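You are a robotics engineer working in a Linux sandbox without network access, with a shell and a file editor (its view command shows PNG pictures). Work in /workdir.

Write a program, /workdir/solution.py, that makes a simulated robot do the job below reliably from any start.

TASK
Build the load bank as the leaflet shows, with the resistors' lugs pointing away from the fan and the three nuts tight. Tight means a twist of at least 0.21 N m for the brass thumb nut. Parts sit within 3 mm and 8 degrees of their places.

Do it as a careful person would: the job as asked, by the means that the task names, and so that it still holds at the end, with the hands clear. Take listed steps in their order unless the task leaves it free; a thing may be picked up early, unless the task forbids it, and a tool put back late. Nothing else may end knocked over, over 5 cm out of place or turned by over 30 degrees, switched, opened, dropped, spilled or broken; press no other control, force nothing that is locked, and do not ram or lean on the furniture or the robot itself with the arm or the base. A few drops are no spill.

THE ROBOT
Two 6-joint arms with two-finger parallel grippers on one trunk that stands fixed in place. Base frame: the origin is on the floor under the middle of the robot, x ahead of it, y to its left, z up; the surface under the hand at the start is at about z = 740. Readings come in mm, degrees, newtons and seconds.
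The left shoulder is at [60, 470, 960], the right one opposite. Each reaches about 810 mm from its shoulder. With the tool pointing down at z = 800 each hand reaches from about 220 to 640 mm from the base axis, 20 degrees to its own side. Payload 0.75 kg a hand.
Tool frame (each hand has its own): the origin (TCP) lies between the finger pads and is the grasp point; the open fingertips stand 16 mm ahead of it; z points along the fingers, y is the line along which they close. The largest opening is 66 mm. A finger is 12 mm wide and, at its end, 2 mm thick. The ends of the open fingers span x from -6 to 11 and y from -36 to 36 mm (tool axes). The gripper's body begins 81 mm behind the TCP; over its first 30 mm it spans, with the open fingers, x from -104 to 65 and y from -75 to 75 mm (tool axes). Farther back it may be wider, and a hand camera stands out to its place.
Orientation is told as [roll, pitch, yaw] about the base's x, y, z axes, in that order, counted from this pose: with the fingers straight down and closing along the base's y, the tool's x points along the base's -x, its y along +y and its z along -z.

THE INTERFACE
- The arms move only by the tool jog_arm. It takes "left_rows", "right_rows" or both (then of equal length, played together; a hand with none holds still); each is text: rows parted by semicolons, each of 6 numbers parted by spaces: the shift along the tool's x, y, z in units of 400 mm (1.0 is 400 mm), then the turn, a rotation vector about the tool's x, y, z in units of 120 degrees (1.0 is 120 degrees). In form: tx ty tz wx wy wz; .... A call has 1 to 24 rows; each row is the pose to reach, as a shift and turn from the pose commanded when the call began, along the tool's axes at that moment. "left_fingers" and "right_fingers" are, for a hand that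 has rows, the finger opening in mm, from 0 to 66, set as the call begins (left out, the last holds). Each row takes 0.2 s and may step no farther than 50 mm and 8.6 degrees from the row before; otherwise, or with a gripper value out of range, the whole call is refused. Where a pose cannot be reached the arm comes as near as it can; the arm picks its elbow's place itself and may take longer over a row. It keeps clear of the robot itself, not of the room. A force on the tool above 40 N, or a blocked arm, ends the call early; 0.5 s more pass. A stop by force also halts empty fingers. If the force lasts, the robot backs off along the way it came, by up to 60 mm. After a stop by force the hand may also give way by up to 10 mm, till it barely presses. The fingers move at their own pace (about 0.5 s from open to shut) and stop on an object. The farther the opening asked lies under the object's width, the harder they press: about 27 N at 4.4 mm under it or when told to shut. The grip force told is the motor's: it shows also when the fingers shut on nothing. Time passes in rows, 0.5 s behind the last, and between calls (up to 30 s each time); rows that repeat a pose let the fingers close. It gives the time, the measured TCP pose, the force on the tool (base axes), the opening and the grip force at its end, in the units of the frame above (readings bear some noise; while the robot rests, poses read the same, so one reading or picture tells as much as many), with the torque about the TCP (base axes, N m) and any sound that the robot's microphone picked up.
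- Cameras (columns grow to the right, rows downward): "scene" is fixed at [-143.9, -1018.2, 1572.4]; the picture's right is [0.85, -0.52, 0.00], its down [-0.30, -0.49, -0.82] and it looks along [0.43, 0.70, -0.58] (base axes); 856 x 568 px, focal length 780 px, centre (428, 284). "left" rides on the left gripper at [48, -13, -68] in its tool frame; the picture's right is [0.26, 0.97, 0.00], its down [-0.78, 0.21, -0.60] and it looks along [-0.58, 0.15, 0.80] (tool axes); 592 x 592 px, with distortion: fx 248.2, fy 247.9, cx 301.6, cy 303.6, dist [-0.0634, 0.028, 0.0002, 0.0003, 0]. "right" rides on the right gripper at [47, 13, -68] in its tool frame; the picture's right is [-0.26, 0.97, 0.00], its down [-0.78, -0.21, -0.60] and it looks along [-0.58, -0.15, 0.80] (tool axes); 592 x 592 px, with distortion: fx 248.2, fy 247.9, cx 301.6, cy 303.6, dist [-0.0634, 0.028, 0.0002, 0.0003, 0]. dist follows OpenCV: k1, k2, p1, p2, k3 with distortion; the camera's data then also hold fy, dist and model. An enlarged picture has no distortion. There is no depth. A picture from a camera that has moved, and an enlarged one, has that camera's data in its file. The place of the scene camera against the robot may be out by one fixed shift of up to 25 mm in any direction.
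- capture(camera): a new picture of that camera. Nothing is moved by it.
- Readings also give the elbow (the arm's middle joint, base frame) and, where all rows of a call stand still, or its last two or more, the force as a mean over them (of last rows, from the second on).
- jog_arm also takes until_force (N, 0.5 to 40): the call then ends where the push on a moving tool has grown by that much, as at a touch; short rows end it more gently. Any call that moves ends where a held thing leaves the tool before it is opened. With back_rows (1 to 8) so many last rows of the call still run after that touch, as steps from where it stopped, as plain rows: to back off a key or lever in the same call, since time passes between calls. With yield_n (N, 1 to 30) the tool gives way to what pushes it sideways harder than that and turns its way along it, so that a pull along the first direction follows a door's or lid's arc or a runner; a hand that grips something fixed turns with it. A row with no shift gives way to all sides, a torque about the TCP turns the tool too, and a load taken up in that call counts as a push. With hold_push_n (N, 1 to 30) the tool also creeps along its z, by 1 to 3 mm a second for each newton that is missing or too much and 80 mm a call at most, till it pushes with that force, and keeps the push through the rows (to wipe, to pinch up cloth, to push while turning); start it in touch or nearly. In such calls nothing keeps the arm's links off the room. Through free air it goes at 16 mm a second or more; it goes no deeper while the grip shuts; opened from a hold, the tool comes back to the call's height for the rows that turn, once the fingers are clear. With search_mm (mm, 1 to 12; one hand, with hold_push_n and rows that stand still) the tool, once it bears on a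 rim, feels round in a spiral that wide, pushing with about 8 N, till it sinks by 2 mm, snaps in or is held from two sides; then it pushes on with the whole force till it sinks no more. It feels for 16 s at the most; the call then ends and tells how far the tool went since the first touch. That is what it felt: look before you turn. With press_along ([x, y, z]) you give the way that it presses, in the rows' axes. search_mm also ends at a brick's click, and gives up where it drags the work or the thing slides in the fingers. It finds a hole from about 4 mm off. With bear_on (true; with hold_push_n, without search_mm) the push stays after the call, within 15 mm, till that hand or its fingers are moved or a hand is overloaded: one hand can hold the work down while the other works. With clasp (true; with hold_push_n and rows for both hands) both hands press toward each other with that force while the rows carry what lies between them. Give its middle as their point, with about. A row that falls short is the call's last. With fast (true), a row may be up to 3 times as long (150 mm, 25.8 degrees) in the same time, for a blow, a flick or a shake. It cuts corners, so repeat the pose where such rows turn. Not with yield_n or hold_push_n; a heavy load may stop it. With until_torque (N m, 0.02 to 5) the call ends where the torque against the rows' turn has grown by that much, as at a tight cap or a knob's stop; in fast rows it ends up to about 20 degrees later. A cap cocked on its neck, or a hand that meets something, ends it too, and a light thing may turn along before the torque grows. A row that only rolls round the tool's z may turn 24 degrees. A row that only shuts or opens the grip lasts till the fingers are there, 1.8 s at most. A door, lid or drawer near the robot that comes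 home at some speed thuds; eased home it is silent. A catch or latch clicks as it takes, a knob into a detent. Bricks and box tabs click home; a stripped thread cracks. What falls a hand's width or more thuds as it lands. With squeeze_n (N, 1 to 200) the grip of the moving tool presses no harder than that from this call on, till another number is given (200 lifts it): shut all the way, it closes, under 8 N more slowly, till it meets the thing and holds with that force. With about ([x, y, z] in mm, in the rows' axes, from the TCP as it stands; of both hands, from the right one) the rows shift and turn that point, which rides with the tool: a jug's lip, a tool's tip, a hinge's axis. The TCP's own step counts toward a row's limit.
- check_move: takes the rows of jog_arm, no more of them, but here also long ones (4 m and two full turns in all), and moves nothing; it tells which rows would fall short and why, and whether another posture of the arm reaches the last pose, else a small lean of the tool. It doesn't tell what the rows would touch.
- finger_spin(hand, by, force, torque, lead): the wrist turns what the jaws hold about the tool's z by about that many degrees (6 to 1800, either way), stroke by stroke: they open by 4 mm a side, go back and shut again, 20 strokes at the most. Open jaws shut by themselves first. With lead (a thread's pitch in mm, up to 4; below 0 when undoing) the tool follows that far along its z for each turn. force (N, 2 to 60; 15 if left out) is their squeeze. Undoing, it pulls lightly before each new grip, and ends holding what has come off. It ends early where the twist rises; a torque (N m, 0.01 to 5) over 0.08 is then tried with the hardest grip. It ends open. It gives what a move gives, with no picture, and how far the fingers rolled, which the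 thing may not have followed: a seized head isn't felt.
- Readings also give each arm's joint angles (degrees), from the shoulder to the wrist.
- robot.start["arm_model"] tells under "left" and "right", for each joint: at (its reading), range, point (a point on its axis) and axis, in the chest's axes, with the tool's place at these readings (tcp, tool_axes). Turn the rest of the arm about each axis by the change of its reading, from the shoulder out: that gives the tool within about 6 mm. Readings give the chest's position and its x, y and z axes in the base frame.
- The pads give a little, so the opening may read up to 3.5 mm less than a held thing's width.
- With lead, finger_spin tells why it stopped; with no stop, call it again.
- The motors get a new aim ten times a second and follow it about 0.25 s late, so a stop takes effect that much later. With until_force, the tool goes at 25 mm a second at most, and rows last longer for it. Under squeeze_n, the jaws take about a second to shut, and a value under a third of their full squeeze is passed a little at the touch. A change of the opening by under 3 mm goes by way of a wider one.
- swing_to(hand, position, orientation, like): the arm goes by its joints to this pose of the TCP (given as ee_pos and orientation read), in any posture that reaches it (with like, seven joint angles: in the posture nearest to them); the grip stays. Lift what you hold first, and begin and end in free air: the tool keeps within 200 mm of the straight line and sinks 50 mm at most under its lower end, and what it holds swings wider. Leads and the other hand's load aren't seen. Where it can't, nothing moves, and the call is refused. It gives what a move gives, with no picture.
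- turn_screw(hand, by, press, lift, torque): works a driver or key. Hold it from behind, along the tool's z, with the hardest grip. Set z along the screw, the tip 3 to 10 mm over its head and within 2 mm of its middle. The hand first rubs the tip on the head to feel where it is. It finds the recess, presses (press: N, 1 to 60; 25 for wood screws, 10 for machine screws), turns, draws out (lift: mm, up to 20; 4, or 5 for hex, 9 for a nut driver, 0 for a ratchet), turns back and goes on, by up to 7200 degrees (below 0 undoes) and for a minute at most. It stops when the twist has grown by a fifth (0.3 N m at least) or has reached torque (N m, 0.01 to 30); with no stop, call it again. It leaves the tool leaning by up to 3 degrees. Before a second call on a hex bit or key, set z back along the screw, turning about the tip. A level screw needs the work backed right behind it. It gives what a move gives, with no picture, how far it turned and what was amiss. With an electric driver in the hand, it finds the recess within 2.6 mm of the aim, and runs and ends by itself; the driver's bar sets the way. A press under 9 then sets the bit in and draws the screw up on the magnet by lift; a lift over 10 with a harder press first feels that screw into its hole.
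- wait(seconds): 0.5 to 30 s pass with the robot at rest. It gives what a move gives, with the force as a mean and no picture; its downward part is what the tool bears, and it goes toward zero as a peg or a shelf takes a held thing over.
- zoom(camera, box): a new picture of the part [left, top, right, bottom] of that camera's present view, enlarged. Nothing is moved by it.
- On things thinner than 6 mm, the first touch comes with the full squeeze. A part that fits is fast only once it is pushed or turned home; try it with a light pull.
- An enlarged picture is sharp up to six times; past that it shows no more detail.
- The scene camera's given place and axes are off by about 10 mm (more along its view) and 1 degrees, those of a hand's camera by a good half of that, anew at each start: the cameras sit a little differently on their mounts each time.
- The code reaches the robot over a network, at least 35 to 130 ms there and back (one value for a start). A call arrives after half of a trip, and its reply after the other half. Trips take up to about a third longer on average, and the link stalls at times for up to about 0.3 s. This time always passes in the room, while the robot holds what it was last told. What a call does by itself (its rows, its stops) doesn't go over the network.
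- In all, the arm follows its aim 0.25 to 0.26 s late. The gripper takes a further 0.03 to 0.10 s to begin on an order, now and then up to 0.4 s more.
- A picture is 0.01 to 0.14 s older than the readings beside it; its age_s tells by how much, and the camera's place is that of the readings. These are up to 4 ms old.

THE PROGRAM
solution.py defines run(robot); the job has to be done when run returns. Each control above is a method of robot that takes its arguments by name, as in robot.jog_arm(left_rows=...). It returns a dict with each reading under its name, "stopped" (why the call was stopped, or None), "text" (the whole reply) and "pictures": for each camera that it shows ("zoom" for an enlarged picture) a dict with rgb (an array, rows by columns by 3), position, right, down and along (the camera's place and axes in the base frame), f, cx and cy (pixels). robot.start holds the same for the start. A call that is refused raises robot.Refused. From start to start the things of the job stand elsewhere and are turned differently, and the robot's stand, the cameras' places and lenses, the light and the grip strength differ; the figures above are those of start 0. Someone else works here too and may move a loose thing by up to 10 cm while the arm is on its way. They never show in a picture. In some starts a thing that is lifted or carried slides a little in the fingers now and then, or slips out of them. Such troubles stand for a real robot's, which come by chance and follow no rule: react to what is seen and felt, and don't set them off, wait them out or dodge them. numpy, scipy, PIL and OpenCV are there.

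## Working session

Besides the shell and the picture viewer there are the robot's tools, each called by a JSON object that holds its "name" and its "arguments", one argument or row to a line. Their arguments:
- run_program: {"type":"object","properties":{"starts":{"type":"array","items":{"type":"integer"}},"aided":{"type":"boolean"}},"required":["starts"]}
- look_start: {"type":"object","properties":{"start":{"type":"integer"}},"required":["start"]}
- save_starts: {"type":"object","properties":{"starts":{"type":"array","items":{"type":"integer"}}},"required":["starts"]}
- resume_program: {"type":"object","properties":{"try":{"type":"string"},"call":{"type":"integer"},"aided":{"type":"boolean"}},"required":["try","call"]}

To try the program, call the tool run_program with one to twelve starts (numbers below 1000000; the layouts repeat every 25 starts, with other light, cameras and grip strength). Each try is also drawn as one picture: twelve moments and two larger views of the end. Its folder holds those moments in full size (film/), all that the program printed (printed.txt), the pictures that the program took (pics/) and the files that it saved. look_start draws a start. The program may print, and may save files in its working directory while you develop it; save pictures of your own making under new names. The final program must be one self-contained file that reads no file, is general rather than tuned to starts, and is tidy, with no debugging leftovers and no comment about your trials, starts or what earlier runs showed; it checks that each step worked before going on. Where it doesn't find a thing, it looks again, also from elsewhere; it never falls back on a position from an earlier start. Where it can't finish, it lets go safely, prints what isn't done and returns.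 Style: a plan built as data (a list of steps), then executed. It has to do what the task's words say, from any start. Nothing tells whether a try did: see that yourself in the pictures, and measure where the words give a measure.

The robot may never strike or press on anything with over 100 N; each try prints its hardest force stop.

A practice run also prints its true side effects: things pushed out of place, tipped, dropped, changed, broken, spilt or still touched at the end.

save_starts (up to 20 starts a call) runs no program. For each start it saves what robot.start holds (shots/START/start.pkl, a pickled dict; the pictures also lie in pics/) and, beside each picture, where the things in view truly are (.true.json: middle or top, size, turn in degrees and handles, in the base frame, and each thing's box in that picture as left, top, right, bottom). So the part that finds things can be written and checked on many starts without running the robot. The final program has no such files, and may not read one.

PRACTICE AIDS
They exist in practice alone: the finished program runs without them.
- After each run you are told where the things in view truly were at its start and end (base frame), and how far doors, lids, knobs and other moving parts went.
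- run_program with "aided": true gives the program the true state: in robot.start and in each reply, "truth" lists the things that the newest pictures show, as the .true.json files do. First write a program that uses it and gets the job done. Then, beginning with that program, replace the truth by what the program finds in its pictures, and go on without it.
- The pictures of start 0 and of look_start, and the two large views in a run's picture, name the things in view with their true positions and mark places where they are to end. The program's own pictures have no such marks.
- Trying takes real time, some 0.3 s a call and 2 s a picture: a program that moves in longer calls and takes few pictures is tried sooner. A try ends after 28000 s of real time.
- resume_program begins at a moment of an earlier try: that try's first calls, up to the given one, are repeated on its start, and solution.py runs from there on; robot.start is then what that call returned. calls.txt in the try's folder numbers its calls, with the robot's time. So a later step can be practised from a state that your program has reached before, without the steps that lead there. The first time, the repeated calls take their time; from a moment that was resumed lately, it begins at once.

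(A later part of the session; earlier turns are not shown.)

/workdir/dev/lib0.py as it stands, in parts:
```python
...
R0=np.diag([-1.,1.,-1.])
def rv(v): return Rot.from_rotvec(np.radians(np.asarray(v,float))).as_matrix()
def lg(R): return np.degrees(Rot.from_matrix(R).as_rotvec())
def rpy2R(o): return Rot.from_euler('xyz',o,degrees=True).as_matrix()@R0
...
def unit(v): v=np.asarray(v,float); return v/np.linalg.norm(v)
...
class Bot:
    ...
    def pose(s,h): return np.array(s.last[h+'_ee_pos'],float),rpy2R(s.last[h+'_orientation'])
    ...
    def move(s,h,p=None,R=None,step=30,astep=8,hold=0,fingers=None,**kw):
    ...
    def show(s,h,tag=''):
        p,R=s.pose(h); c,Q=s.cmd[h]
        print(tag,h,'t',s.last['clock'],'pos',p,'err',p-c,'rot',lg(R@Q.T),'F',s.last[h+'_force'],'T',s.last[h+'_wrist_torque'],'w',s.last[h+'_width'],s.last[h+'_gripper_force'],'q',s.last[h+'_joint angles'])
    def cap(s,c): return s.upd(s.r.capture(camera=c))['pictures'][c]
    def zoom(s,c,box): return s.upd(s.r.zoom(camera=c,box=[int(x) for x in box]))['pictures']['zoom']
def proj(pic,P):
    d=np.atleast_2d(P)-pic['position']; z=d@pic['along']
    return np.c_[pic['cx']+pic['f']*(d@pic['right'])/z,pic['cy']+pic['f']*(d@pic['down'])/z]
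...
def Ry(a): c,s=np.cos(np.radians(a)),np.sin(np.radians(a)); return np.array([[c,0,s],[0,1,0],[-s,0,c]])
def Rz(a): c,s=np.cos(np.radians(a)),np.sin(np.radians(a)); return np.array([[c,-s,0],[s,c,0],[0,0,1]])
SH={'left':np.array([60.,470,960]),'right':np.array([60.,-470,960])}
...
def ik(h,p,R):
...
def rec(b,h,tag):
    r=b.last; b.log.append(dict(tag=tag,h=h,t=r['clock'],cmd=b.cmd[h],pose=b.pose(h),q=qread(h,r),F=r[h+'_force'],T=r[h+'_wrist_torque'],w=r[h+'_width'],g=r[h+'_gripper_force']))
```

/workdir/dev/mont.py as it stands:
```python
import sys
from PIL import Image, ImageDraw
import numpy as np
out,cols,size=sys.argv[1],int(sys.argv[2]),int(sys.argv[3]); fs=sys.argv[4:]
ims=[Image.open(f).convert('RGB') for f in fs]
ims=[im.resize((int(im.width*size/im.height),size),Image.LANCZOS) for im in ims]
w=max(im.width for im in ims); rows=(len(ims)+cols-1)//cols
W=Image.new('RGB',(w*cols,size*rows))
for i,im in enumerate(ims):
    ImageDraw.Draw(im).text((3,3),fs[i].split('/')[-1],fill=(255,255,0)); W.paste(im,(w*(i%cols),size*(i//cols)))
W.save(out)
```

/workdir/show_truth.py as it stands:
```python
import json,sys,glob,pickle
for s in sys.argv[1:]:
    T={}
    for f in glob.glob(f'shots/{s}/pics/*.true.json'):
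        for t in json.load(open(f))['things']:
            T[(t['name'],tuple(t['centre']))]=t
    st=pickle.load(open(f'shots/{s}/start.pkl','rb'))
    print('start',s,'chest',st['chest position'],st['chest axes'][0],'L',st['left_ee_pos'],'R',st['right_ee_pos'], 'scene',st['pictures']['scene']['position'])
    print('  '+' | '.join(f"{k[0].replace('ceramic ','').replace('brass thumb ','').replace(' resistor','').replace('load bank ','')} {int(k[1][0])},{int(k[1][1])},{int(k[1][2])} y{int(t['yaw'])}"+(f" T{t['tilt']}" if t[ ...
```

```bash
cd /workdir/dev; cat >> lib0.py <<'E'
def lean(h,p,a,yaw=0):
    d=np.asarray(p)[:2]-SH[h][:2]; az=np.degrees(np.arctan2(d[1],d[0]))
    return Rz(az)@Ry(-a)@Rz(yaw)@R0
def campic(b,h):
    p,R=b.pose(h); s=1 if h=='right' else -1
    al=unit([-.58,-.15*s,.8]); ri=unit([-.26*s,.97,0]); 
    return dict(position=p+R@[47.5,13*s,-68],right=R@ri,down=R@np.cross(al,ri),along=R@al,f=248.,cx=301,cy=303)
def zoomat(b,h,P,rad,tag):
    c=campic(b,h); P=np.array(P,float); u=proj(c,P)[0]; r=max(50,rad*248/((P-c['position'])@c['along']))
    box=np.clip([u[0]-r,u[1]-r,u[0]+r,u[1]+r],0,591)
    if box[2]-box[0]<20 or box[3]-box[1]<20: return
    pic=b.zoom(h,box); keep(b,h,tag,pic)
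def keep(b,h,tag,pic):
    rec(b,h if h!='scene' else 'right',tag); b.log[-1]['pic']=pic; b.log[-1]['cam']=h; b.log[-1]['truth']=b.last.get('truth')
def find(T,n): return [t for t in T if n in t['name']]
E
cat > e3.py <<'E'
def run(robot):
    b=Bot(robot); T=robot.start['truth']; t0=time.time()
    B=np.array(find(T,'bank base')[0]['centre']); B[2]=800
    b.move('left',[300,300,1080],rpy2R([0,0,0]),step=48)
    def go(h,p,a,yaw=0):
        R=lean(h,p,a,yaw)
        while ik(h,np.array(p,float)+[5,0,0],R) is None: a+=3; R=lean(h,p,a,yaw)
        b.move(h,p,R,step=48,astep=8.4,hold=1)
    for h in('right','left'):
        s=1 if h=='right' else -1
        for d,a,yaw in [([-150,-60*s,300],0,-45*s),([-60,-30*s,170],0,-45*s),([-25,0,135],10,0),([-25,-60*s,135],0,40*s),([-60,-100*s,160],30,0),([-80,-130*s,140],10,-90*s)]:
            go(h,B+d,a,yaw); keep(b,h,'base',b.cap(h)); zoomat(b,h,B,130,'basez')
        go(h,[330,-250*s,1080],0,-40*s); keep(b,h,'survey',b.cap(h))
        if h=='left':
            for n in ['bush','black','bar']:
                t=find(T,n)[0]; c=np.array(t['centre'])
                go(h,np.r_[c[:2],960],0); go(h,np.r_[c[:2],max(830,t['foot_top_z'][1]+45)],0); zoomat(b,h,c,t['size'][0]*.5+25,n); go(h,np.r_[c[:2],960],0)
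            go(h,[330,250,1080],0,40)
    h='right'
    for n,i,yaw in [('fan',0,0),('fan',0,-110),('fan',0,70),('bush',1,0),('nut',1,0),('nut',0,0),('brown',0,0),('brown',0,-110)]:
        t=find(T,n)[i]; c=np.array(t['centre'])
        go(h,np.r_[c[:2],940],0,yaw); go(h,np.r_[c[:2],t['foot_top_z'][1]+45],0,yaw); zoomat(b,h,c,t['size'][2]*.5+20,n); go(h,np.r_[c[:2],940],0,yaw)
    # push the base sideways by the outer rod
    go(h,B+[-25,-110,140],0,-30); b.move(h,fingers=0,hold=2); go(h,B+[-25,-110,10],0,-30)
    b.show(h); p,R=b.cmd[h]
    keep(b,'scene','sc',b.cap('scene'))
    go(h,B+[-25,-130,10],0,-30); go(h,B+[-25,-130,-31],0,-30); b.show(h)
    r=b.move(h,B+[-25,-80,-31],step=5,until_force=25); b.show(h); print(r['text'][:200])
    keep(b,'scene','sc',b.cap('scene'))
    go(h,B+[-25,-130,140],0,-30)
    pickle.dump(b.log,open('log.pkl','wb')); print(time.time()-t0)
E
cat lib0.py e3.py > ../solution.py
```

```text
(no output)
```

{"name": "run_program", "arguments": {
  "starts": [0,25,50],
  "aided": true
}}

```text
start 0: the program ran to its end; ended at 105 s after 95 calls; force stops 1, the hardest at 47 N; side effects: none; picture: runs/006_start0/film.png
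truly, at the start (base frame, mm): ceramic bush middle [409.0, 192.0, 756.0], turned 115.0 degrees; ceramic bush middle [395.0, -370.0, 758.0], turned 180.0 degrees; green resistor middle [641.0, -122.0, 793.0], turned -34.0 degrees; ceramic bush middle [387.0, 127.0, 756.0], turned 71.0 degrees; ceramic bush middle [395.0, -430.0, 758.0], turned 180.0 degrees; brown resistor middle [440.0, -326.0, 793.0], turned 95.0 degrees; ceramic bush middle [305.0, -14.0, 748.0], turned -118.0 degrees; ceramic bush middle [395.0, -490.0, 758.0], turned 180.0 degrees; black resistor middle [509.0, 53.0, 793.0], turned 82.0 degrees; red tie bar middle [595.0, 60.0, 763.0], turned -90.0 degrees; cooling fan middle [540.0, -499.0, 778.0], turned 136.0 degrees; brass thumb nut middle [323.0, -145.0, 755.0], turned -117.0 degrees; brass thumb nut middle [312.0, -209.0, 751.0], turned -108.0 degrees; brass thumb nut middle [649.0, -323.0, 755.0], turned -18.0 degrees; load bank kit board middle [495.0, -190.0, 750.0], turned -90.0 degrees; load bank base middle [520.0, -190.0, 818.0], turned -90.0 degrees
truly, at the end (base frame, mm): ceramic bush middle [409.0, 192.0, 756.0], turned 115.0 degrees; ceramic bush middle [395.0, -370.0, 758.0], turned 180.0 degrees; green resistor middle [641.0, -122.0, 793.0], turned -34.0 degrees; ceramic bush middle [387.0, 127.0, 756.0], turned 71.0 degrees; ceramic bush middle [395.0, -430.0, 758.0], turned 180.0 degrees; brown resistor middle [440.0, -326.0, 793.0], turned 95.0 degrees; ceramic bush middle [305.0, -14.0, 748.0], turned -118.0 degrees; ceramic bush middle [395.0, -490.0, 758.0], turned 180.0 degrees; black resistor middle [509.0, 53.0, 793.0], turned 82.0 degrees; red tie bar middle [595.0, 60.0, 763.0], turned -90.0 degrees; cooling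 fan middle [540.0, -499.0, 778.0], turned 136.0 degrees; brass thumb nut middle [323.0, -145.0, 755.0], turned -117.0 degrees; brass thumb nut middle [312.0, -209.0, 751.0], turned -108.0 degrees; brass thumb nut middle [649.0, -323.0, 755.0], turned -18.0 degrees; load bank base middle [520.0, -190.0, 818.0], turned -90.0 degrees; load bank kit board middle [495.0, -190.0, 750.0], turned -90.0 degrees
 right t 99.2 pos [ 498.4 -298.4  816.4] err [3.4 1.6 6.4] rot [ 0.69 -0.11 -0.35] F [1.6, 1.2, 5.4] T [-0.15, 0.38, -0.06] w 0.3 21.6 q [21.1, 33.7, 0.0, 88.7, 0.7, 57.3, 29.7]
STOP stopped in row 2 (right hand): the force on the tool passed its limit at 47 N (the readings are from after the stop); the commanded pose is now the measured one
 right t 101.4 pos [ 503.2 -302.9  814.8] err [0. 0. 0.] rot [0. 0. 0.] F [-2.4, -0.4, -0.8] T [0.18, -0.43, 0.11] w 0.3 0.0 q [20.1, 32.7, 0.0, 91.0, 1.8, 53.1, 25.7]
STOP stopped in row 6 (right hand): the force on the tool changed by as much as was asked; the commanded pose now lies on the row's line, as far along as the tool got
 right t 103.2 pos [ 505.8 -299.9  815. ] err [0. 0. 0.] rot [0. 0. 0.] F [-1.4, -0.9, 1.9] T [0.39, -0.45, 0.16] w 0.3 0.1 q [20.3, 32.7, 0.0, 90.9, 1.8, 52.1, 26.2]
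clock: 103.2
left_ee_pos: [330.3, 247.5, 1077.8]
left_orientation: [-0.1, 0.1, 0.8]
left_force: [-0.1, 1.0, -2.0]
left_wrist_torque: [-0.11, 0.01, -0.05]
left_width: 65.9
left_gripper_force: 0.1
left_
157.0644407272339

start 25: the program ran to its end; ended at 100 s after 95 calls; force stops 1, the hardest at 45 N; side effects: none; picture: runs/006_start25/film.png
truly, at the start (base frame, mm): ceramic bush middle [409.0, 192.0, 756.0], turned 115.0 degrees; ceramic bush middle [395.0, -370.0, 758.0], turned 180.0 degrees; green resistor middle [641.0, -122.0, 793.0], turned -34.0 degrees; ceramic bush middle [387.0, 127.0, 756.0], turned 71.0 degrees; ceramic bush middle [395.0, -430.0, 758.0], turned 180.0 degrees; brown resistor middle [440.0, -326.0, 793.0], turned 95.0 degrees; ceramic bush middle [305.0, -14.0, 748.0], turned -118.0 degrees; ceramic bush middle [395.0, -490.0, 758.0], turned 180.0 degrees; black resistor middle [509.0, 53.0, 793.0], turned 82.0 degrees; red tie bar middle [595.0, 60.0, 763.0], turned -90.0 degrees; cooling fan middle [540.0, -499.0, 778.0], turned 136.0 degrees; brass thumb nut middle [323.0, -145.0, 755.0], turned -117.0 degrees; brass thumb nut middle [312.0, -209.0, 751.0], turned -108.0 degrees; brass thumb nut middle [649.0, -323.0, 755.0], turned -18.0 degrees; load bank kit board middle [495.0, -190.0, 750.0], turned -90.0 degrees; load bank base middle [520.0, -190.0, 818.0], turned -90.0 degrees
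truly, at the end (base frame, mm): ceramic bush middle [409.0, 192.0, 756.0], turned 115.0 degrees; ceramic bush middle [395.0, -370.0, 758.0], turned 180.0 degrees; green resistor middle [641.0, -122.0, 793.0], turned -34.0 degrees; ceramic bush middle [387.0, 127.0, 756.0], turned 71.0 degrees; ceramic bush middle [395.0, -430.0, 758.0], turned 180.0 degrees; brown resistor middle [440.0, -326.0, 793.0], turned 95.0 degrees; ceramic bush middle [305.0, -14.0, 748.0], turned -118.0 degrees; ceramic bush middle [395.0, -490.0, 758.0], turned 180.0 degrees; black resistor middle [509.0, 53.0, 793.0], turned 82.0 degrees; red tie bar middle [595.0, 60.0, 763.0], turned -90.0 degrees; cooling fan middle [540.0, -499.0, 778.0], turned 136.0 degrees; brass thumb nut middle [323.0, -145.0, 755.0], turned -117.0 degrees; brass thumb nut middle [312.0, -209.0, 751.0], turned -108.0 degrees; brass thumb nut middle [649.0, -323.0, 755.0], turned -18.0 degrees; load bank base middle [520.0, -190.0, 818.0], turned -90.0 degrees; load bank kit board middle [495.0, -190.0, 750.0], turned -90.0 degrees
 right t 94.8 pos [ 498.1 -297.4  819.2] err [3.1 2.6 9.2] rot [ 0.9  -0.74 -0.04] F [2.4, 0.0, 5.1] T [-0.2, 0.39, 0.07] w 0.0 20.8 q [21.3, 33.1, 0.0, 89.1, 0.7, 56.8, 29.6]
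STOP stopped in row 2 (right hand): the force on the tool passed its limit at 45 N (the readings are from after the stop); the commanded pose is now the measured one
 right t 96.8 pos [ 502.9 -303.8  814.7] err [0. 0. 0.] rot [0. 0. 0.] F [4.6, 1.4, 3.4] T [0.3, 0.01, 0.25] w 0.0 0.0 q [20.0, 32.7, 0.0, 90.9, 1.7, 53.3, 26.2]
STOP stopped in row 6 (right hand): the force on the tool changed by as much as was asked; the commanded pose now lies on the row's line, as far along as the tool got
 right t 98.7 pos [ 507.7 -299.7  815.3] err [0. 0. 0.] rot [0. 0. 0.] F [1.5, 1.1, 0.5] T [0.18, -0.31, 0.13] w 0.0 0.0 q [20.3, 32.7, 0.0, 90.9, 1.6, 51.6, 26.4]
clock: 98.7
left_ee_pos: [331.7, 250.7, 1077.0]
left_orientation: [-0.2, 0.3, 0.7]
left_force: [0.4, -1.9, 1.1]
left_wrist_torque: [0.12, 0.04, 0.03]
left_width: 65.9
left_gripper_force: 0.0
left_join
152.2148416042328

start 50: the program ran to its end; ended at 100 s after 95 calls; force stops 1, the hardest at 46 N; side effects: none; picture: runs/006_start50/film.png
truly, at the start (base frame, mm): ceramic bush middle [409.0, 192.0, 756.0], turned 115.0 degrees; ceramic bush middle [395.0, -370.0, 758.0], turned 180.0 degrees; green resistor middle [641.0, -122.0, 793.0], turned -34.0 degrees; ceramic bush middle [387.0, 127.0, 756.0], turned 71.0 degrees; ceramic bush middle [395.0, -430.0, 758.0], turned 180.0 degrees; brown resistor middle [440.0, -326.0, 793.0], turned 95.0 degrees; ceramic bush middle [305.0, -14.0, 748.0], turned -118.0 degrees; ceramic bush middle [395.0, -490.0, 758.0], turned 180.0 degrees; black resistor middle [509.0, 53.0, 793.0], turned 82.0 degrees; red tie bar middle [595.0, 60.0, 763.0], turned -90.0 degrees; cooling fan middle [540.0, -499.0, 778.0], turned 136.0 degrees; brass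 thumb nut middle [323.0, -145.0, 755.0], turned -117.0 degrees; brass thumb nut middle [312.0, -209.0, 751.0], turned -108.0 degrees; brass thumb nut middle [649.0, -323.0, 755.0], turned -18.0 degrees; load bank kit board middle [495.0, -190.0, 750.0], turned -90.0 degrees; load bank base middle [520.0, -190.0, 818.0], turned -90.0 degrees
truly, at the end (base frame, mm): ceramic bush middle [409.0, 192.0, 756.0], turned 115.0 degrees; ceramic bush middle [395.0, -370.0, 758.0], turned 180.0 degrees; green resistor middle [641.0, -122.0, 793.0], turned -34.0 degrees; ceramic bush middle [387.0, 127.0, 756.0], turned 71.0 degrees; ceramic bush middle [395.0, -430.0, 758.0], turned 180.0 degrees; brown resistor middle [440.0, -326.0, 793.0], turned 95.0 degrees; ceramic bush middle [305.0, -14.0, 748.0], turned -118.0 degrees; ceramic bush middle [395.0, -490.0, 758.0], turned 180.0 degrees; black resistor middle [509.0, 53.0, 793.0], turned 82.0 degrees; red tie bar middle [595.0, 60.0, 763.0], turned -90.0 degrees; cooling fan middle [540.0, -499.0, 778.0], turned 136.0 degrees; brass thumb nut middle [323.0, -145.0, 755.0], turned -117.0 degrees; brass thumb nut middle [312.0, -209.0, 751.0], turned -108.0 degrees; brass thumb nut middle [649.0, -323.0, 755.0], turned -18.0 degrees; load bank base middle [520.0, -190.0, 818.0], turned -90.0 degrees; load bank kit board middle [495.0, -190.0, 750.0], turned -90.0 degrees
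 right t 94.3 pos [ 498.7 -297.9  816.8] err [3.7 2.1 6.8] rot [ 0.83 -0.53 -0.14] F [3.0, 0.7, 5.3] T [-0.23, 0.33, 0.04] w 0.0 16.4 q [21.2, 33.5, 0.0, 88.9, 0.7, 56.8, 29.5]
STOP stopped in row 2 (right hand): the force on the tool passed its limit at 46 N (the readings are from after the stop); the commanded pose is now the measured one
 right t 96.3 pos [ 502.7 -301.1  814.8] err [0. 0. 0.] rot [0. 0. 0.] F [3.7, 0.5, 3.3] T [0.36, -0.02, 0.23] w 0.0 0.0 q [20.3, 33.0, 0.0, 90.3, 1.8, 54.0, 26.0]
STOP stopped in row 7 (right hand): the force on the tool changed by as much as was asked; the commanded pose now lies on the row's line, as far along as the tool got
 right t 98.2 pos [ 507.6 -297.5  815.1] err [0. 0. 0.] rot [0. 0. 0.] F [4.1, 1.2, 1.1] T [0.21, -0.19, 0.13] w 0.0 0.1 q [20.5, 33.0, 0.0, 90.3, 1.7, 52.2, 26.2]
clock: 98.2
left_ee_pos: [331.2, 248.6, 1078.2]
left_orientation: [-0.2, 0.1, 0.8]
left_force: [0.0, -0.9, 0.9]
left_wrist_torque: [0.11, 0.05, 0.05]
left_width: 66.0
left_gripper_force: 0.0
left_join
154.24328470230103
```

```bash
cd /workdir; ls runs; ls runs/*start25/pics | head -80 | grep png | tr '\n' ' '
```

```text
002_start0
004_start4
005_start4
006_start0
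006_start25
006_start50
000_left.png 000_right.png 000_scene.png 003_right.png 004_zoom.png 006_right.png 007_zoom.png 010_right.png 011_zoom.png 013_right.png 014_zoom.png 016_right.png 017_zoom.png 020_right.png 021_zoom.png 023_right.png 026_left.png 027_zoom.png 029_left.png 030_zoom.png 032_left.png 033_zoom.png 036_left.png 037_zoom.png 039_left.png 040_zoom.png 042_left.png 043_zoom.png 046_left.png 050_zoom.png 054_zoom.png 059_zoom.png 065_zoom.png 070_zoom.png 075_zoom.png 080_zoom.png 084_zoom.png 089_zoom.png 094_zoom.png 099_zoom.png 
```

```bash
cd /workdir; d=runs/006_start25/pics; python3 dev/mont.py pics/m.png 4 440 $d/050_zoom.png $d/054_zoom.png $d/059_zoom.png $d/065_zoom.png $d/070_zoom.png $d/075_zoom.png $d/080_zoom.png $d/084_zoom.png $d/089_zoom.png $d/094_zoom.png $d/099_zoom.png $d/023_right.png;  python3 dev/mont.py pics/m2.png 4 440 $d/004_zoom.png $d/007_zoom.png $d/011_zoom.png $d/014_zoom.png $d/017_zoom.png $d/021_zoom.png $d/033_zoom.png $d/046_left.png
```

```text
(no output)
```

View /workdir/pics/m.png

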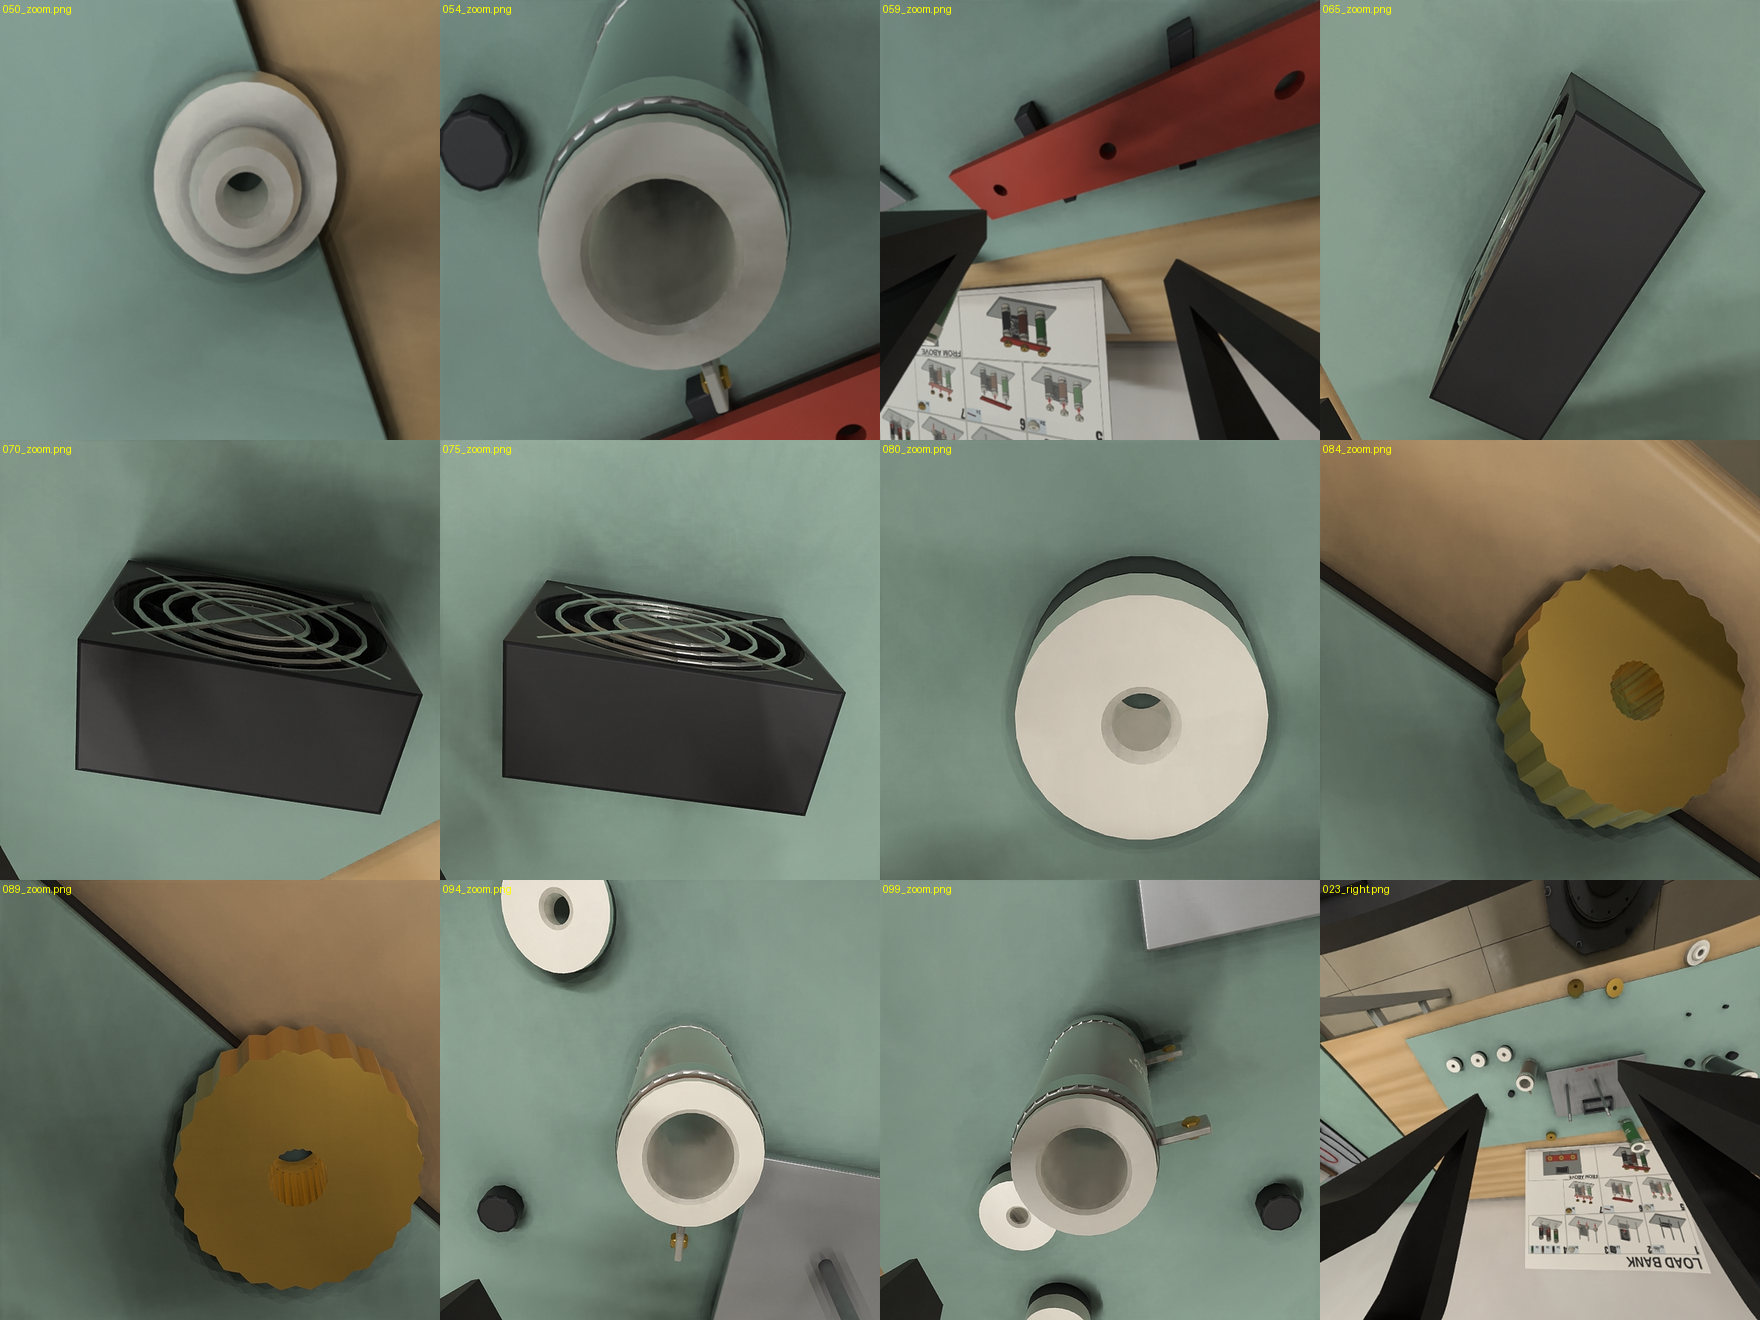

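View /workdir/pics/m2.png

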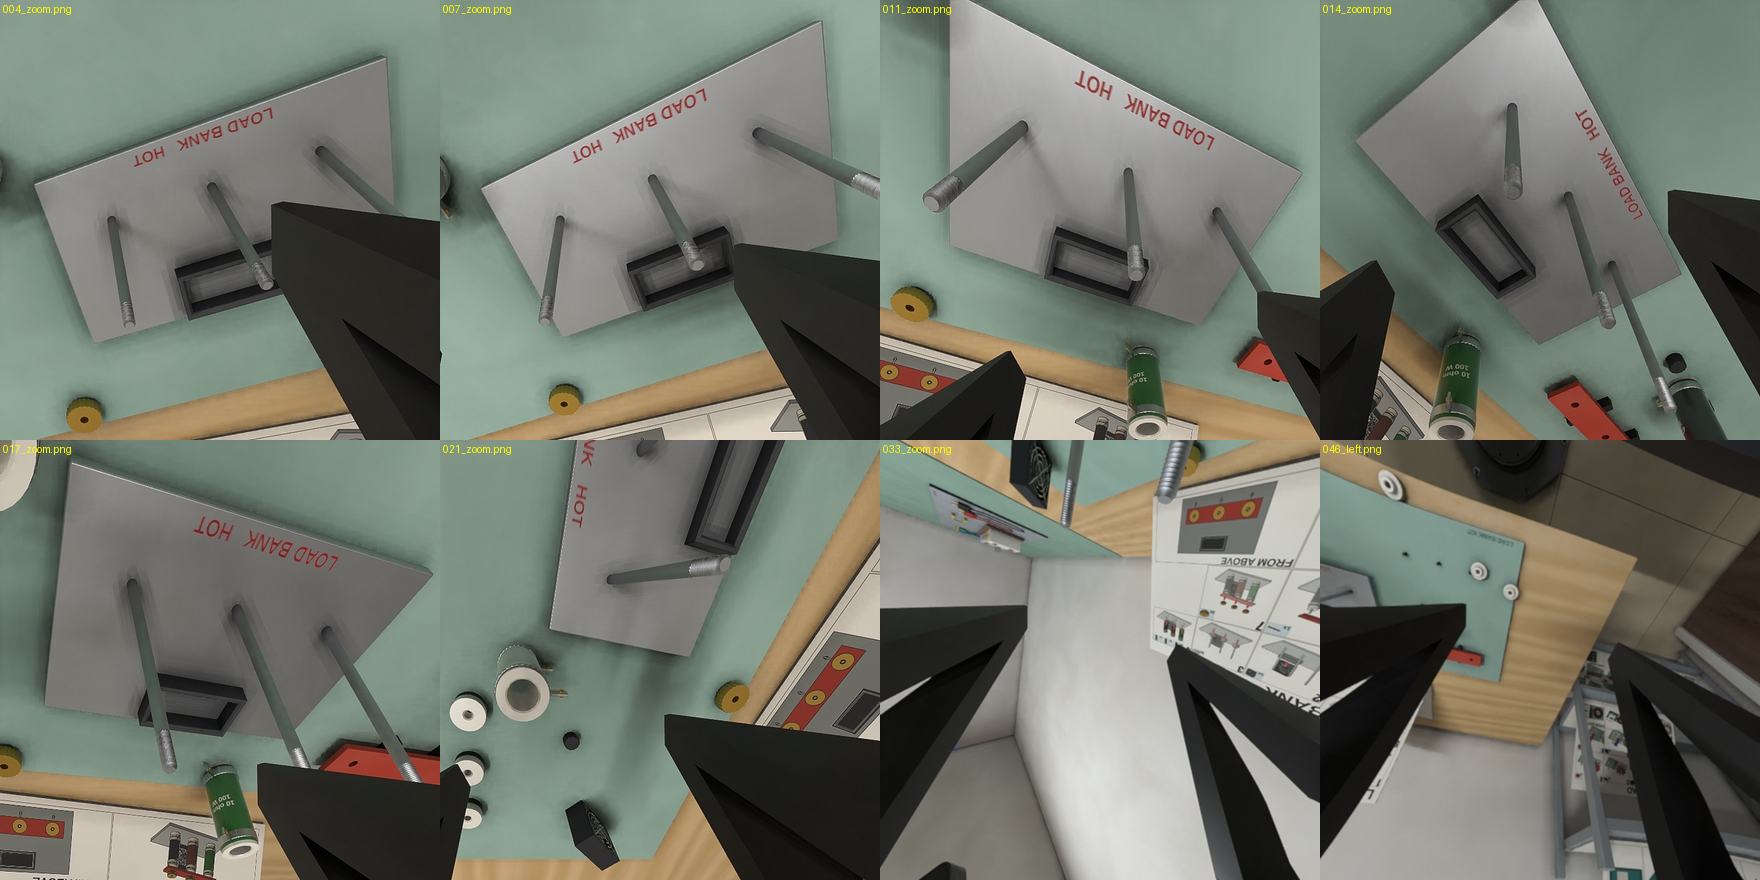

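```bash
cd /workdir
cd dev; cat > vis0.py <<'E'
from lib0 import *
from scipy.optimize import least_squares
def pose(R=np.eye(3),p=(0,0,0)):
    T=np.eye(4); T[:3,:3]=R; T[:3,3]=p; return T
inv=np.linalg.inv
def ap(T,X): return np.asarray(X,float)@T[:3,:3].T+T[:3,3]
class Pic:
    def __init__(s,d):
        s.rgb=np.asarray(d['rgb']); s.f=d['f']; s.fy=d.get('fy',d['f']); s.c=np.array([d['cx'],d['cy']]); s.dist=d.get('dist')
        U,_,V=np.linalg.svd(np.c_[d['right'],d['down'],d['along']]); s.T=pose(U@V,d['position'])
        s.lab=cv2.cvtColor(s.rgb.astype(np.float32)/255,cv2.COLOR_RGB2Lab); s.sm=cv2.GaussianBlur(s.lab,(0,0),0.8)
    def px(s,X):
        x=X[...,:2]/np.maximum(X[...,2:],1e-3)
        if s.dist is not None:
            k1,k2,p1,p2,k3=s.dist; r2=np.minimum((x**2).sum(-1,keepdims=True),9); a,b=x[...,:1],x[...,1:]
            x=x*(1+k1*r2+k2*r2**2+k3*r2**3)+np.concatenate([2*p1*a*b+p2*(r2+2*a*a),p1*(r2+2*b*b)+2*p2*a*b],-1)
        return x*[s.f,s.fy]+s.c-OFF
OFF=0.5
def line(a,b,n=None):
    a,b=np.array(a,float),np.array(b,float); n=n or 20; t=(np.arange(n)+.5)/n
    return np.c_[a+np.outer(t,b-a),np.tile(unit(b-a),(n,1))]
def circ(c,r,n=48):
    t=np.arange(n)*2*np.pi/n; return np.c_[c[0]+r*np.cos(t),c[1]+r*np.sin(t),np.full(n,c[2]),-np.sin(t),np.cos(t),0*t]
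def rect(x0,x1,y0,y1,z,n=20):
    P=[(x0,y0,z),(x1,y0,z),(x1,y1,z),(x0,y1,z)]; return np.concatenate([line(P[i],P[(i+1)%4],n) for i in range(4)])
def sil(c,r,z0,z1,eye,n=20):
    d=eye[:2]-c[:2]; D=np.linalg.norm(d); a=np.arctan2(d[1],d[0]); b=np.arccos(min(1,r/D))
    return np.concatenate([line(np.r_[np.array(c[:2])+r*np.array([np.cos(t),np.sin(t)]),z0],np.r_[np.array(c[:2])+r*np.array([np.cos(t),np.sin(t)]),z1],n) for t in(a-b,a+b)])
def profiles(pic,T,E,rng,img=None):
    X=ap(T,E[:,:3]); u=pic.px(X); t=pic.px(ap(T,E[:,:3]+.01*E[:,3:6]))-u; t/=np.linalg.norm(t,axis=1,keepdims=True)+1e-12; n=t[:,::-1]*[1,-1]
    s=np.arange(-rng-1,rng+2); G=(u[:,None,None]+s[None,:,None,None]*n[:,None,None]+np.array([-2,0,2])[None,None,:,None]*t[:,None,None]).astype(np.float32)
    v=cv2.remap(pic.sm,G[...,0].reshape(len(E),-1),G[...,1].reshape(len(E),-1),cv2.INTER_LINEAR,borderMode=cv2.BORDER_REPLICATE).reshape(len(E),len(s),3,3).mean(2)
    g=np.linalg.norm(v[:,2:]-v[:,:-2],axis=2)/2; h,w=pic.rgb.shape[:2]
    ok=(X[:,2]>5)&(u[:,0]>3)&(u[:,0]<w-4)&(u[:,1]>3)&(u[:,1]<h-4)
    return u,n,g,ok
def match(pic,T,E,rng):
    u,n,g,ok=profiles(pic,T,E,rng); s=np.arange(-rng,rng+1)
    pk=np.zeros_like(g); pk[:,1:-1]=np.where((g[:,1:-1]>=g[:,2:])&(g[:,1:-1]>g[:,:-2]),g[:,1:-1],0)
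    k=np.argmax(np.sqrt(pk)*np.exp(-.5*(s/(.6*rng))**2),1).clip(1,len(s)-2); i=np.arange(len(E))
    a,b,c=g[i,k-1],g[i,k],g[i,k+1]; d=s[k]+np.clip(.5*(a-c)/np.minimum(a-2*b+c,-1e-6),-.5,.5)
    return u+d[:,None]*n,n,ok*np.clip((pk[i,k]-.5)/2,0,1)
def step(T,x): return T@pose(rv(x[3:6]),x[:3])
def fit(pic,T,edges,rngs=(30,20,12,8,5,4,3)):
    for rng in rngs:
        E=edges(inv(T)[:3,3]); m,n,w=match(pic,T,E,rng)
        r=least_squares(lambda x:np.r_[w*((pic.px(ap(step(T,x),E[:,:3]))-m)*n).sum(1),x*.01],np.zeros(6),loss='cauchy',f_scale=max(.6,rng/6))
        T=step(T,r.x)
    e=((pic.px(ap(T,E[:,:3]))-m)*n).sum(1)
    return T,np.mean((abs(e)<1)&(w>.3))
def draw(pic,items,out=None):
    im=cv2.resize(pic.rgb,None,fx=2,fy=2,interpolation=cv2.INTER_CUBIC)
    for T,E,col in items:
        for u in pic.px(ap(T,E[:,:3])):
            if abs(u).max()<5000: cv2.circle(im,(int((u[0]*2+.5)*16),int((u[1]*2+.5)*16)),24,col,-1,cv2.LINE_AA,4)
    if out: cv2.imwrite(out,im[...,::-1])
    return im
def tile(ims,cols,size,out):
    ims=[cv2.resize(i,(size,size),interpolation=cv2.INTER_AREA) for i in ims]; ims+=[np.zeros_like(ims[0])]*(-len(ims)%cols)
    cv2.imwrite(out,np.vstack([np.hstack(ims[i:i+cols]) for i in range(0,len(ims),cols)])[...,::-1])
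E
cat > a3.py <<'E'
from vis0 import *
L=pickle.load(open('../runs/006_start25/log.pkl','rb'))
Z=[e for e in L if e['tag']=='basez']
# hand-picked plate corners and rod points (montage px of 440)
pts={0:[((-65,105,0),(386,57)),((-65,-105,0),(35,185)),((65,-105,0),(95,342))],
2:[((-65,105,0),(421,173)),((65,105,0),(318,324)),((65,-105,0),(71,245))],
1:[((-65,105,0),(382,20)),((-65,-105,0),(42,188)),((65,-105,0),(125,336)),((65,105,0),(397,238))],
4:[((-65,105,0),(432,134)),((-65,-105,0),(72,22)),((65,-105,0),(45,265))]}
rods={0:[(112,219,129,325),(212,186,267,286),(320,150,None,None)],1:[(119,219,104,321),(213,178,257,264),(318,132,None,None)],2:[(143,126,54,203),(249,171,256,275),(336,211,None,None)],4:[(132,143,170,326),(236,168,None,None),(326,190,None,None)]}
pk={1:[(187,265),(204,311),(288,227)],2:[(176,227),(165,276),(269,261),(252,305)]}
P={k:Pic(Z[k]['pic']) for k in pts}; B=pose(p=(520,-190,756))
def res(x):
    r=[]; rx,dy,hh=x[-3:]
    for i,k in enumerate(pts):
        T=step(inv(P[k].T)@B,x[6*i:6*i+6]); X=[a for a,b in pts[k]]; U=[b for a,b in pts[k]]
        for j,q in enumerate(rods[k]):
            X.append((rx,(j-1)*dy,0)); U.append(q[:2])
            if q[2]: X.append((rx,(j-1)*dy,hh)); U.append(q[2:])
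        r.append((P[k].px(ap(T,X))-np.array(U)*592/440).ravel())
    return np.concatenate(r)
r=least_squares(res,np.r_[np.zeros(24),-25,60,132]); print(r.x[-3:],np.std(r.fun)); print(r.x[:24].reshape(4,6))
Ts={k:step(inv(P[k].T)@B,r.x[6*i:6*i+6]) for i,k in enumerate(pts)}
for k in pk:
    C=inv(Ts[k])
    for u in pk[k]:
        d=C[:3,:3]@np.r_[(np.array(u)*592/440-P[k].c)/P[k].f,1]
        print(k,[C[:3,3]+d*(z-C[2,3])/d[2] for z in(12,16)])
E
python3 a3.py
```

```text
[-25.21  65.95 130.92] 0.6459677002413472
[[12.19  7.81 12.27  1.81 -1.1  -2.96]
 [ 0.52  9.39  9.21  2.2  -0.8  -3.41]
 [ 7.52  8.4  10.49  1.84 -1.33 -3.2 ]
 [ 4.48  8.07 16.78  2.85 -1.4  -3.21]]
1 [array([ 19.64, -34.68,  12.  ]), array([ 17.77, -34.35,  16.  ])]
1 [array([ 60.21, -35.64,  12.  ]), array([ 57.73, -35.29,  16.  ])]
1 [array([20.59, 35.22, 12.  ]), array([18.71, 34.5 , 16.  ])]
2 [array([ 19.93, -35.31,  12.  ]), array([ 18.2 , -35.15,  16.  ])]
2 [array([ 58.74, -35.22,  12.  ]), array([ 56.32, -35.06,  16.  ])]
2 [array([19.81, 33.67, 12.  ]), array([18.08, 32.61, 16.  ])]
2 [array([59.58, 36.16, 12.  ]), array([57.15, 35.05, 16.  ])]
```

```bash
cd /workdir/dev; cat > a4.py <<'E'
from vis0 import *
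def base_edges(eye,G):
    rx,dy,hh,x0,x1,py,ph,wall,th,rr=G
    E=[rect(-65,65,-105,105,0,25),rect(x0,x1,-py,py,ph,10),rect(x0+wall,x1-wall,-py+wall,py-wall,ph,10)]
    E.append(line((x0,-py,0),(x0,py,0),10)); E.append(line((-65,-105,-th),(-65,105,-th),20))
    for j in(-1,0,1):
        c=np.array([rx,j*dy,hh]); E.append(sil(c,rr,5,hh-2,eye,20)); C=circ(c,rr-.5,16); d=unit((eye-c)[:2]); E.append(C[np.argsort((C[:,:2]-c[:2])@d)[:7]])
    return np.concatenate(E)
G=np.array([-25,66,132,19,59,35,14,5,8,3.])
def coarse(pic,T,ef):
    best=None
    E=ef(inv(T)[:3,3]); g=cv2.GaussianBlur(pic.lab,(0,0),3); gx=cv2.Sobel(g,-1,1,0)/8; gy=cv2.Sobel(g,-1,0,1)/8
    for yaw in np.arange(-6,6.1,2):
      for sc in(.94,.97,1,1.03,1.06):
        T1=step(T,[0,0,0,0,0,yaw]); T1[:3,3]*=sc
        u=pic.px(ap(T1,E[:,:3])); t=pic.px(ap(T1,E[:,:3]+.01*E[:,3:6]))-u; t/=np.linalg.norm(t,axis=1,keepdims=True)
        D=np.mgrid[-72:73:4,-72:73:4].reshape(2,-1).T; U=(u[None]+D[:,None]).astype(np.float32)
        a=cv2.remap(gx,U[...,0],U[...,1],0)*t[None,:,1:]-cv2.remap(gy,U[...,0],U[...,1],0)*t[None,:,:1]
        s=np.tanh(np.linalg.norm(a,axis=2)/.7).mean(1); k=s.argmax()
        if best is None or s[k]>best[0]:
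            c=u.mean(0); r0=unit(np.r_[(c-pic.c)/pic.f,1]); r1=unit(np.r_[(c+D[k]-pic.c)/pic.f,1]); best=(s[k],pose(rv(np.degrees(np.cross(r0,r1))))@T1)
    return best[1]
if __name__=='__main__':
    out=[];ims=[]
    for st in(0,25,50):
        L=pickle.load(open(f'../runs/006_start{st}/log.pkl','rb'))
        for e in L:
            if e['tag']=='basez':
                p=Pic(e['pic']); T0=inv(p.T)@pose(p=(520,-190,756)); ef=lambda eye:base_edges(eye,G)
                T,q=fit(p,coarse(p,T0,ef),ef,(14,12,8,8,5,4,3)); C=pose(p=(520,-190,756))@inv(T)
                tool=pose(e['pose'][1],e['pose'][0]); true=C@inv(p.T)@tool; D=inv(tool)@true
                print(st,e['h'],'q%.2f'%q,'q',e['q'].round(),'dp',true[:3,3]-tool[:3,3],'rot world',lg(true[:3,:3]@tool[:3,:3].T),'tool',lg(D[:3,:3]))
                if q>.42: out.append((p,T)); ims.append(draw(p,[(T,ef(inv(T)[:3,3]),(255,0,0))]))
    for it in range(3):
        M=[match(p,T,base_edges(inv(T)[:3,3],G),6-it) for p,T in out]
        def res(g):
            R=[]
            for (p,T),(m,n,w) in zip(out,M):
                E=base_edges(inv(T)[:3,3],g); f=lambda x:w*((p.px(ap(step(T,x),E[:,:3]))-m)*n).sum(1)
                r=f(np.zeros(6)); J=np.array([(f(d*.01)-r)/.01 for d in np.eye(6)]).T; W=1/np.sqrt(1+(r/1.5)**2); x=np.linalg.lstsq(J*W[:,None],-r*W,rcond=None)[0]; R.append(r+J@x)
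            return np.concatenate(R)
        G=least_squares(res,G,loss='cauchy',f_scale=1,diff_step=1e-3).x; print(G)
        out=[(p,fit(p,T,lambda eye:base_edges(eye,G),(5,4,3))[0]) for p,T in out]
    tile([draw(p,[(T,base_edges(inv(T)[:3,3],G),(255,0,0))]) for p,T in out[1:7]],3,560,'../pics/m.png')
E
python3 a4.py
```

```text
0 right q0.51 q [35.  6. 77.  0. 99. 45.] dp [ 1.66 -6.62 10.43] rot world [-1.05  1.15  2.99] tool [ 1.29  0.91 -2.98]
0 right q0.62 q [32. 23. 74.  0. 83. 45.] dp [ 1.08 -4.04 12.12] rot world [-1.49  1.41  3.16] tool [ 1.77  1.06 -3.15]
0 right q0.74 q [33. 26. 76.  0. 67.  0.] dp [-0.06 -4.49  8.37] rot world [-1.82  0.87  3.08] tool [ 0.48  1.73 -3.21]
0 right q0.79 q [ 27.  28.  74.   1.  78. -40.] dp [ 2.81 -2.87  9.2 ] rot world [-1.28  1.53  3.22] tool [-0.93  1.8  -3.19]
0 right q0.64 q [ 24.   2. 114.   2.  35.  -1.] dp [-1.89 -4.71  6.39] rot world [-2.41  1.1   3.41] tool [-0.1   2.05 -3.8 ]
0 right q0.34 q [ 21.   6. 106.   1.  58.  89.] dp [ 3.67 -3.95 13.49] rot world [-1.65  2.96  3.67] tool [ 3.4   0.26 -3.64]
0 left q0.67 q [-63.  47.  19.   0.  70. -45.] dp [-7.89  5.39  8.84] rot world [-1.04 -0.11 -0.17] tool [ 0.97 -0.4  -0.15]
0 left q0.67 q [-58.  59.  26.   0.  41. -45.] dp [-8.86  5.67  5.53] rot world [-1.01 -0.25 -0.12] tool [ 0.9  -0.49 -0.19]
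0 left q0.09 q [-57.  70.  22.   1.  15.  -1.] dp [-7.63  9.51 10.53] rot world [-1.79 -0.8   0.15] tool [-0.05 -1.94 -0.35]
0 left q0.68 q [-54.  65.  22.   0.  47.  39.] dp [-2.25  6.07  7.08] rot world [-0.7  -0.34 -0.08] tool [-0.37 -0.69 -0.04]
0 left q0.74 q [-54.  54.  33.  -0.  59.   0.] dp [-3.25  5.19  6.96] rot world [-0.81 -0.21 -0.29] tool [ 0.41 -0.78  0.08]
0 left q0.70 q [-54.  56.  25.  -0.  77. -90.] dp [-7.81  0.17  8.39] rot world [-1.07 -0.51 -0.21] tool [1.16 0.26 0.12]
25 right q0.48 q [35.  6. 78.  0. 98. 45.] dp [ 2.51 -8.09 -7.64] rot world [-1.36  2.17  3.23] tool [ 1.76  1.87 -3.22]
25 right q0.67 q [32. 23. 74.  0. 82. 45.] dp [-0.41 -6.15 -9.06] rot world [-1.51  1.33  3.36] tool [ 1.78  0.99 -3.35]
25 right q0.73 q [33. 26. 76.  0. 67.  0.] dp [  3.15  -3.81 -10.61] rot world [-2.23  1.02  3.32] tool [ 0.69  2.07 -3.5 ]
25 right q0.79 q [ 27.  27.  74.   1.  78. -40.] dp [ 2.8  -3.48 -9.99] rot world [-1.67  1.52  3.55] tool [-0.79  2.13 -3.54]
25 right q0.67 q [ 24.   3. 113.   1.  36.  -0.] dp [  4.65  -3.23 -13.5 ] rot world [-2.36  0.68  3.38] tool [ 0.03  1.61 -3.85]
25 right q0.28 q [ 22.   6. 106.   1.  57.  89.] dp [10.73 -2.46 -0.52] rot world [-2.14  5.03  4.07] tool [ 5.49  0.64 -3.98]
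25 left q0.63 q [-62.  49.  15.  -0.  71. -45.] dp [ 8.23 -7.89  1.56] rot world [-1.14 -0.47  0.36] tool [ 0.74 -0.99 -0.34]
25 left q0.36 q [-58.  57.  31.  -0.  39. -45.] dp [-2.1  -4.58  9.51] rot world [-0.98 -0.39  4.81] tool [-1.93 -3.38 -3.01]
25 left q0.19 q [-57.  69.  24.   1.  14.  -1.] dp [-33.78 -30.01  42.54] rot world [22.52 26.65 50.74] tool [-45.48  33.45 -24.58]
25 left q0.45 q [-54.  64.  24.  -0.  46.  40.] dp [  1.59 -10.35  -5.38] rot world [-3.43 -0.96  0.08] tool [-1.53 -3.09 -0.91]
25 left q0.68 q [-54.  54.  34.   0.  58.   0.] dp [  7.91 -11.1   -1.62] rot world [-1.21 -0.62 -0.02] tool [ 0.17 -1.34 -0.1 ]
25 left q0.62 q [-54.  56.  25.  -0.  77. -90.] dp [ 4.91  1.9  -9.59] rot world [-0.64 -0.75  0.1 ] tool [ 0.96 -0.26 -0.  ]
50 right q0.50 q [35.  6. 77.  0. 98. 45.] dp [  6.45  -5.72 -10.92] rot world [-1.6   1.76  2.74] tool [ 1.92  1.42 -2.73]
50 right q0.66 q [32. 23. 74.  0. 82. 45.] dp [  4.2   -3.72 -11.67] rot world [-1.82  1.06  2.9 ] tool [ 2.03  0.64 -2.89]
50 right q0.71 q [33. 27. 75.  0. 67.  0.] dp [  5.27   1.08 -12.31] rot world [-2.2   0.65  2.82] tool [ 0.96  1.74 -3.04]
50 right q0.80 q [ 27.  28.  74.   1.  78. -40.] dp [  1.84   0.8  -12.52] rot world [-1.39  1.13  3.06] tool [-0.54  1.73 -3.05]
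50 right q0.68 q [ 24.   3. 113.   1.  35.  -1.] dp [  8.92   2.34 -10.96] rot world [-2.79  0.92  2.82] tool [ 0.54  2.01 -3.5 ]
50 right q0.15 q [ 22.   6. 106.   1.  58.  89.] dp [18.8  -6.83 -4.81] rot world [0.05 5.62 5.05] tool [ 5.21  3.05 -4.54]
50 left q0.45 q [-63.  48.  16.   0.  70. -45.] dp [  7.04 -11.76   6.6 ] rot world [-1.2   0.67 -0.3 ] tool [ 1.26  0.19 -0.6 ]
50 left q0.35 q [-58.  58.  28.  -0.  41. -45.] dp [-12.36  -5.93  -0.94] rot world [-3.02 -3.67  2.34] tool [ 1.23 -5.15 -0.2 ]
50 left q0.03 q [-57.  68.  25.  -0.  14.   0.] dp [ 22.36 -44.91 -10.99] rot world [ -6.85  -2.42 -17.27] tool [16.98 -7.09  3.54]
50 left q0.66 q [-54.  65.  21.  -0.  48.  40.] dp [ -4.95 -12.13  -3.37] rot world [-1.1  -0.6  -0.49] tool [-0.44 -1.25  0.23]
50 left q0.68 q [-54.  54.  34.  -0.  58.   0.] dp [ -1.68 -13.38  -2.02] rot world [-1.13 -0.73 -0.38] tool [ 0.25 -1.35  0.28]
50 left q0.67 q [-54.  56.  24.   0.  78. -90.] dp [ 5.72 -6.66 -4.04] rot world [-0.63 -0.87 -0.17] tool [ 1.02 -0.27  0.28]
[-25.26  65.32 131.17  18.81  58.8   35.22  14.02   4.9    5.68   2.95]
[-25.3   65.21 131.15  18.77  58.81  35.28  13.98   4.93   2.1    2.96]
[-25.28  65.21 131.08  18.71  58.89  35.31  13.97   4.97   0.09   2.96]
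```

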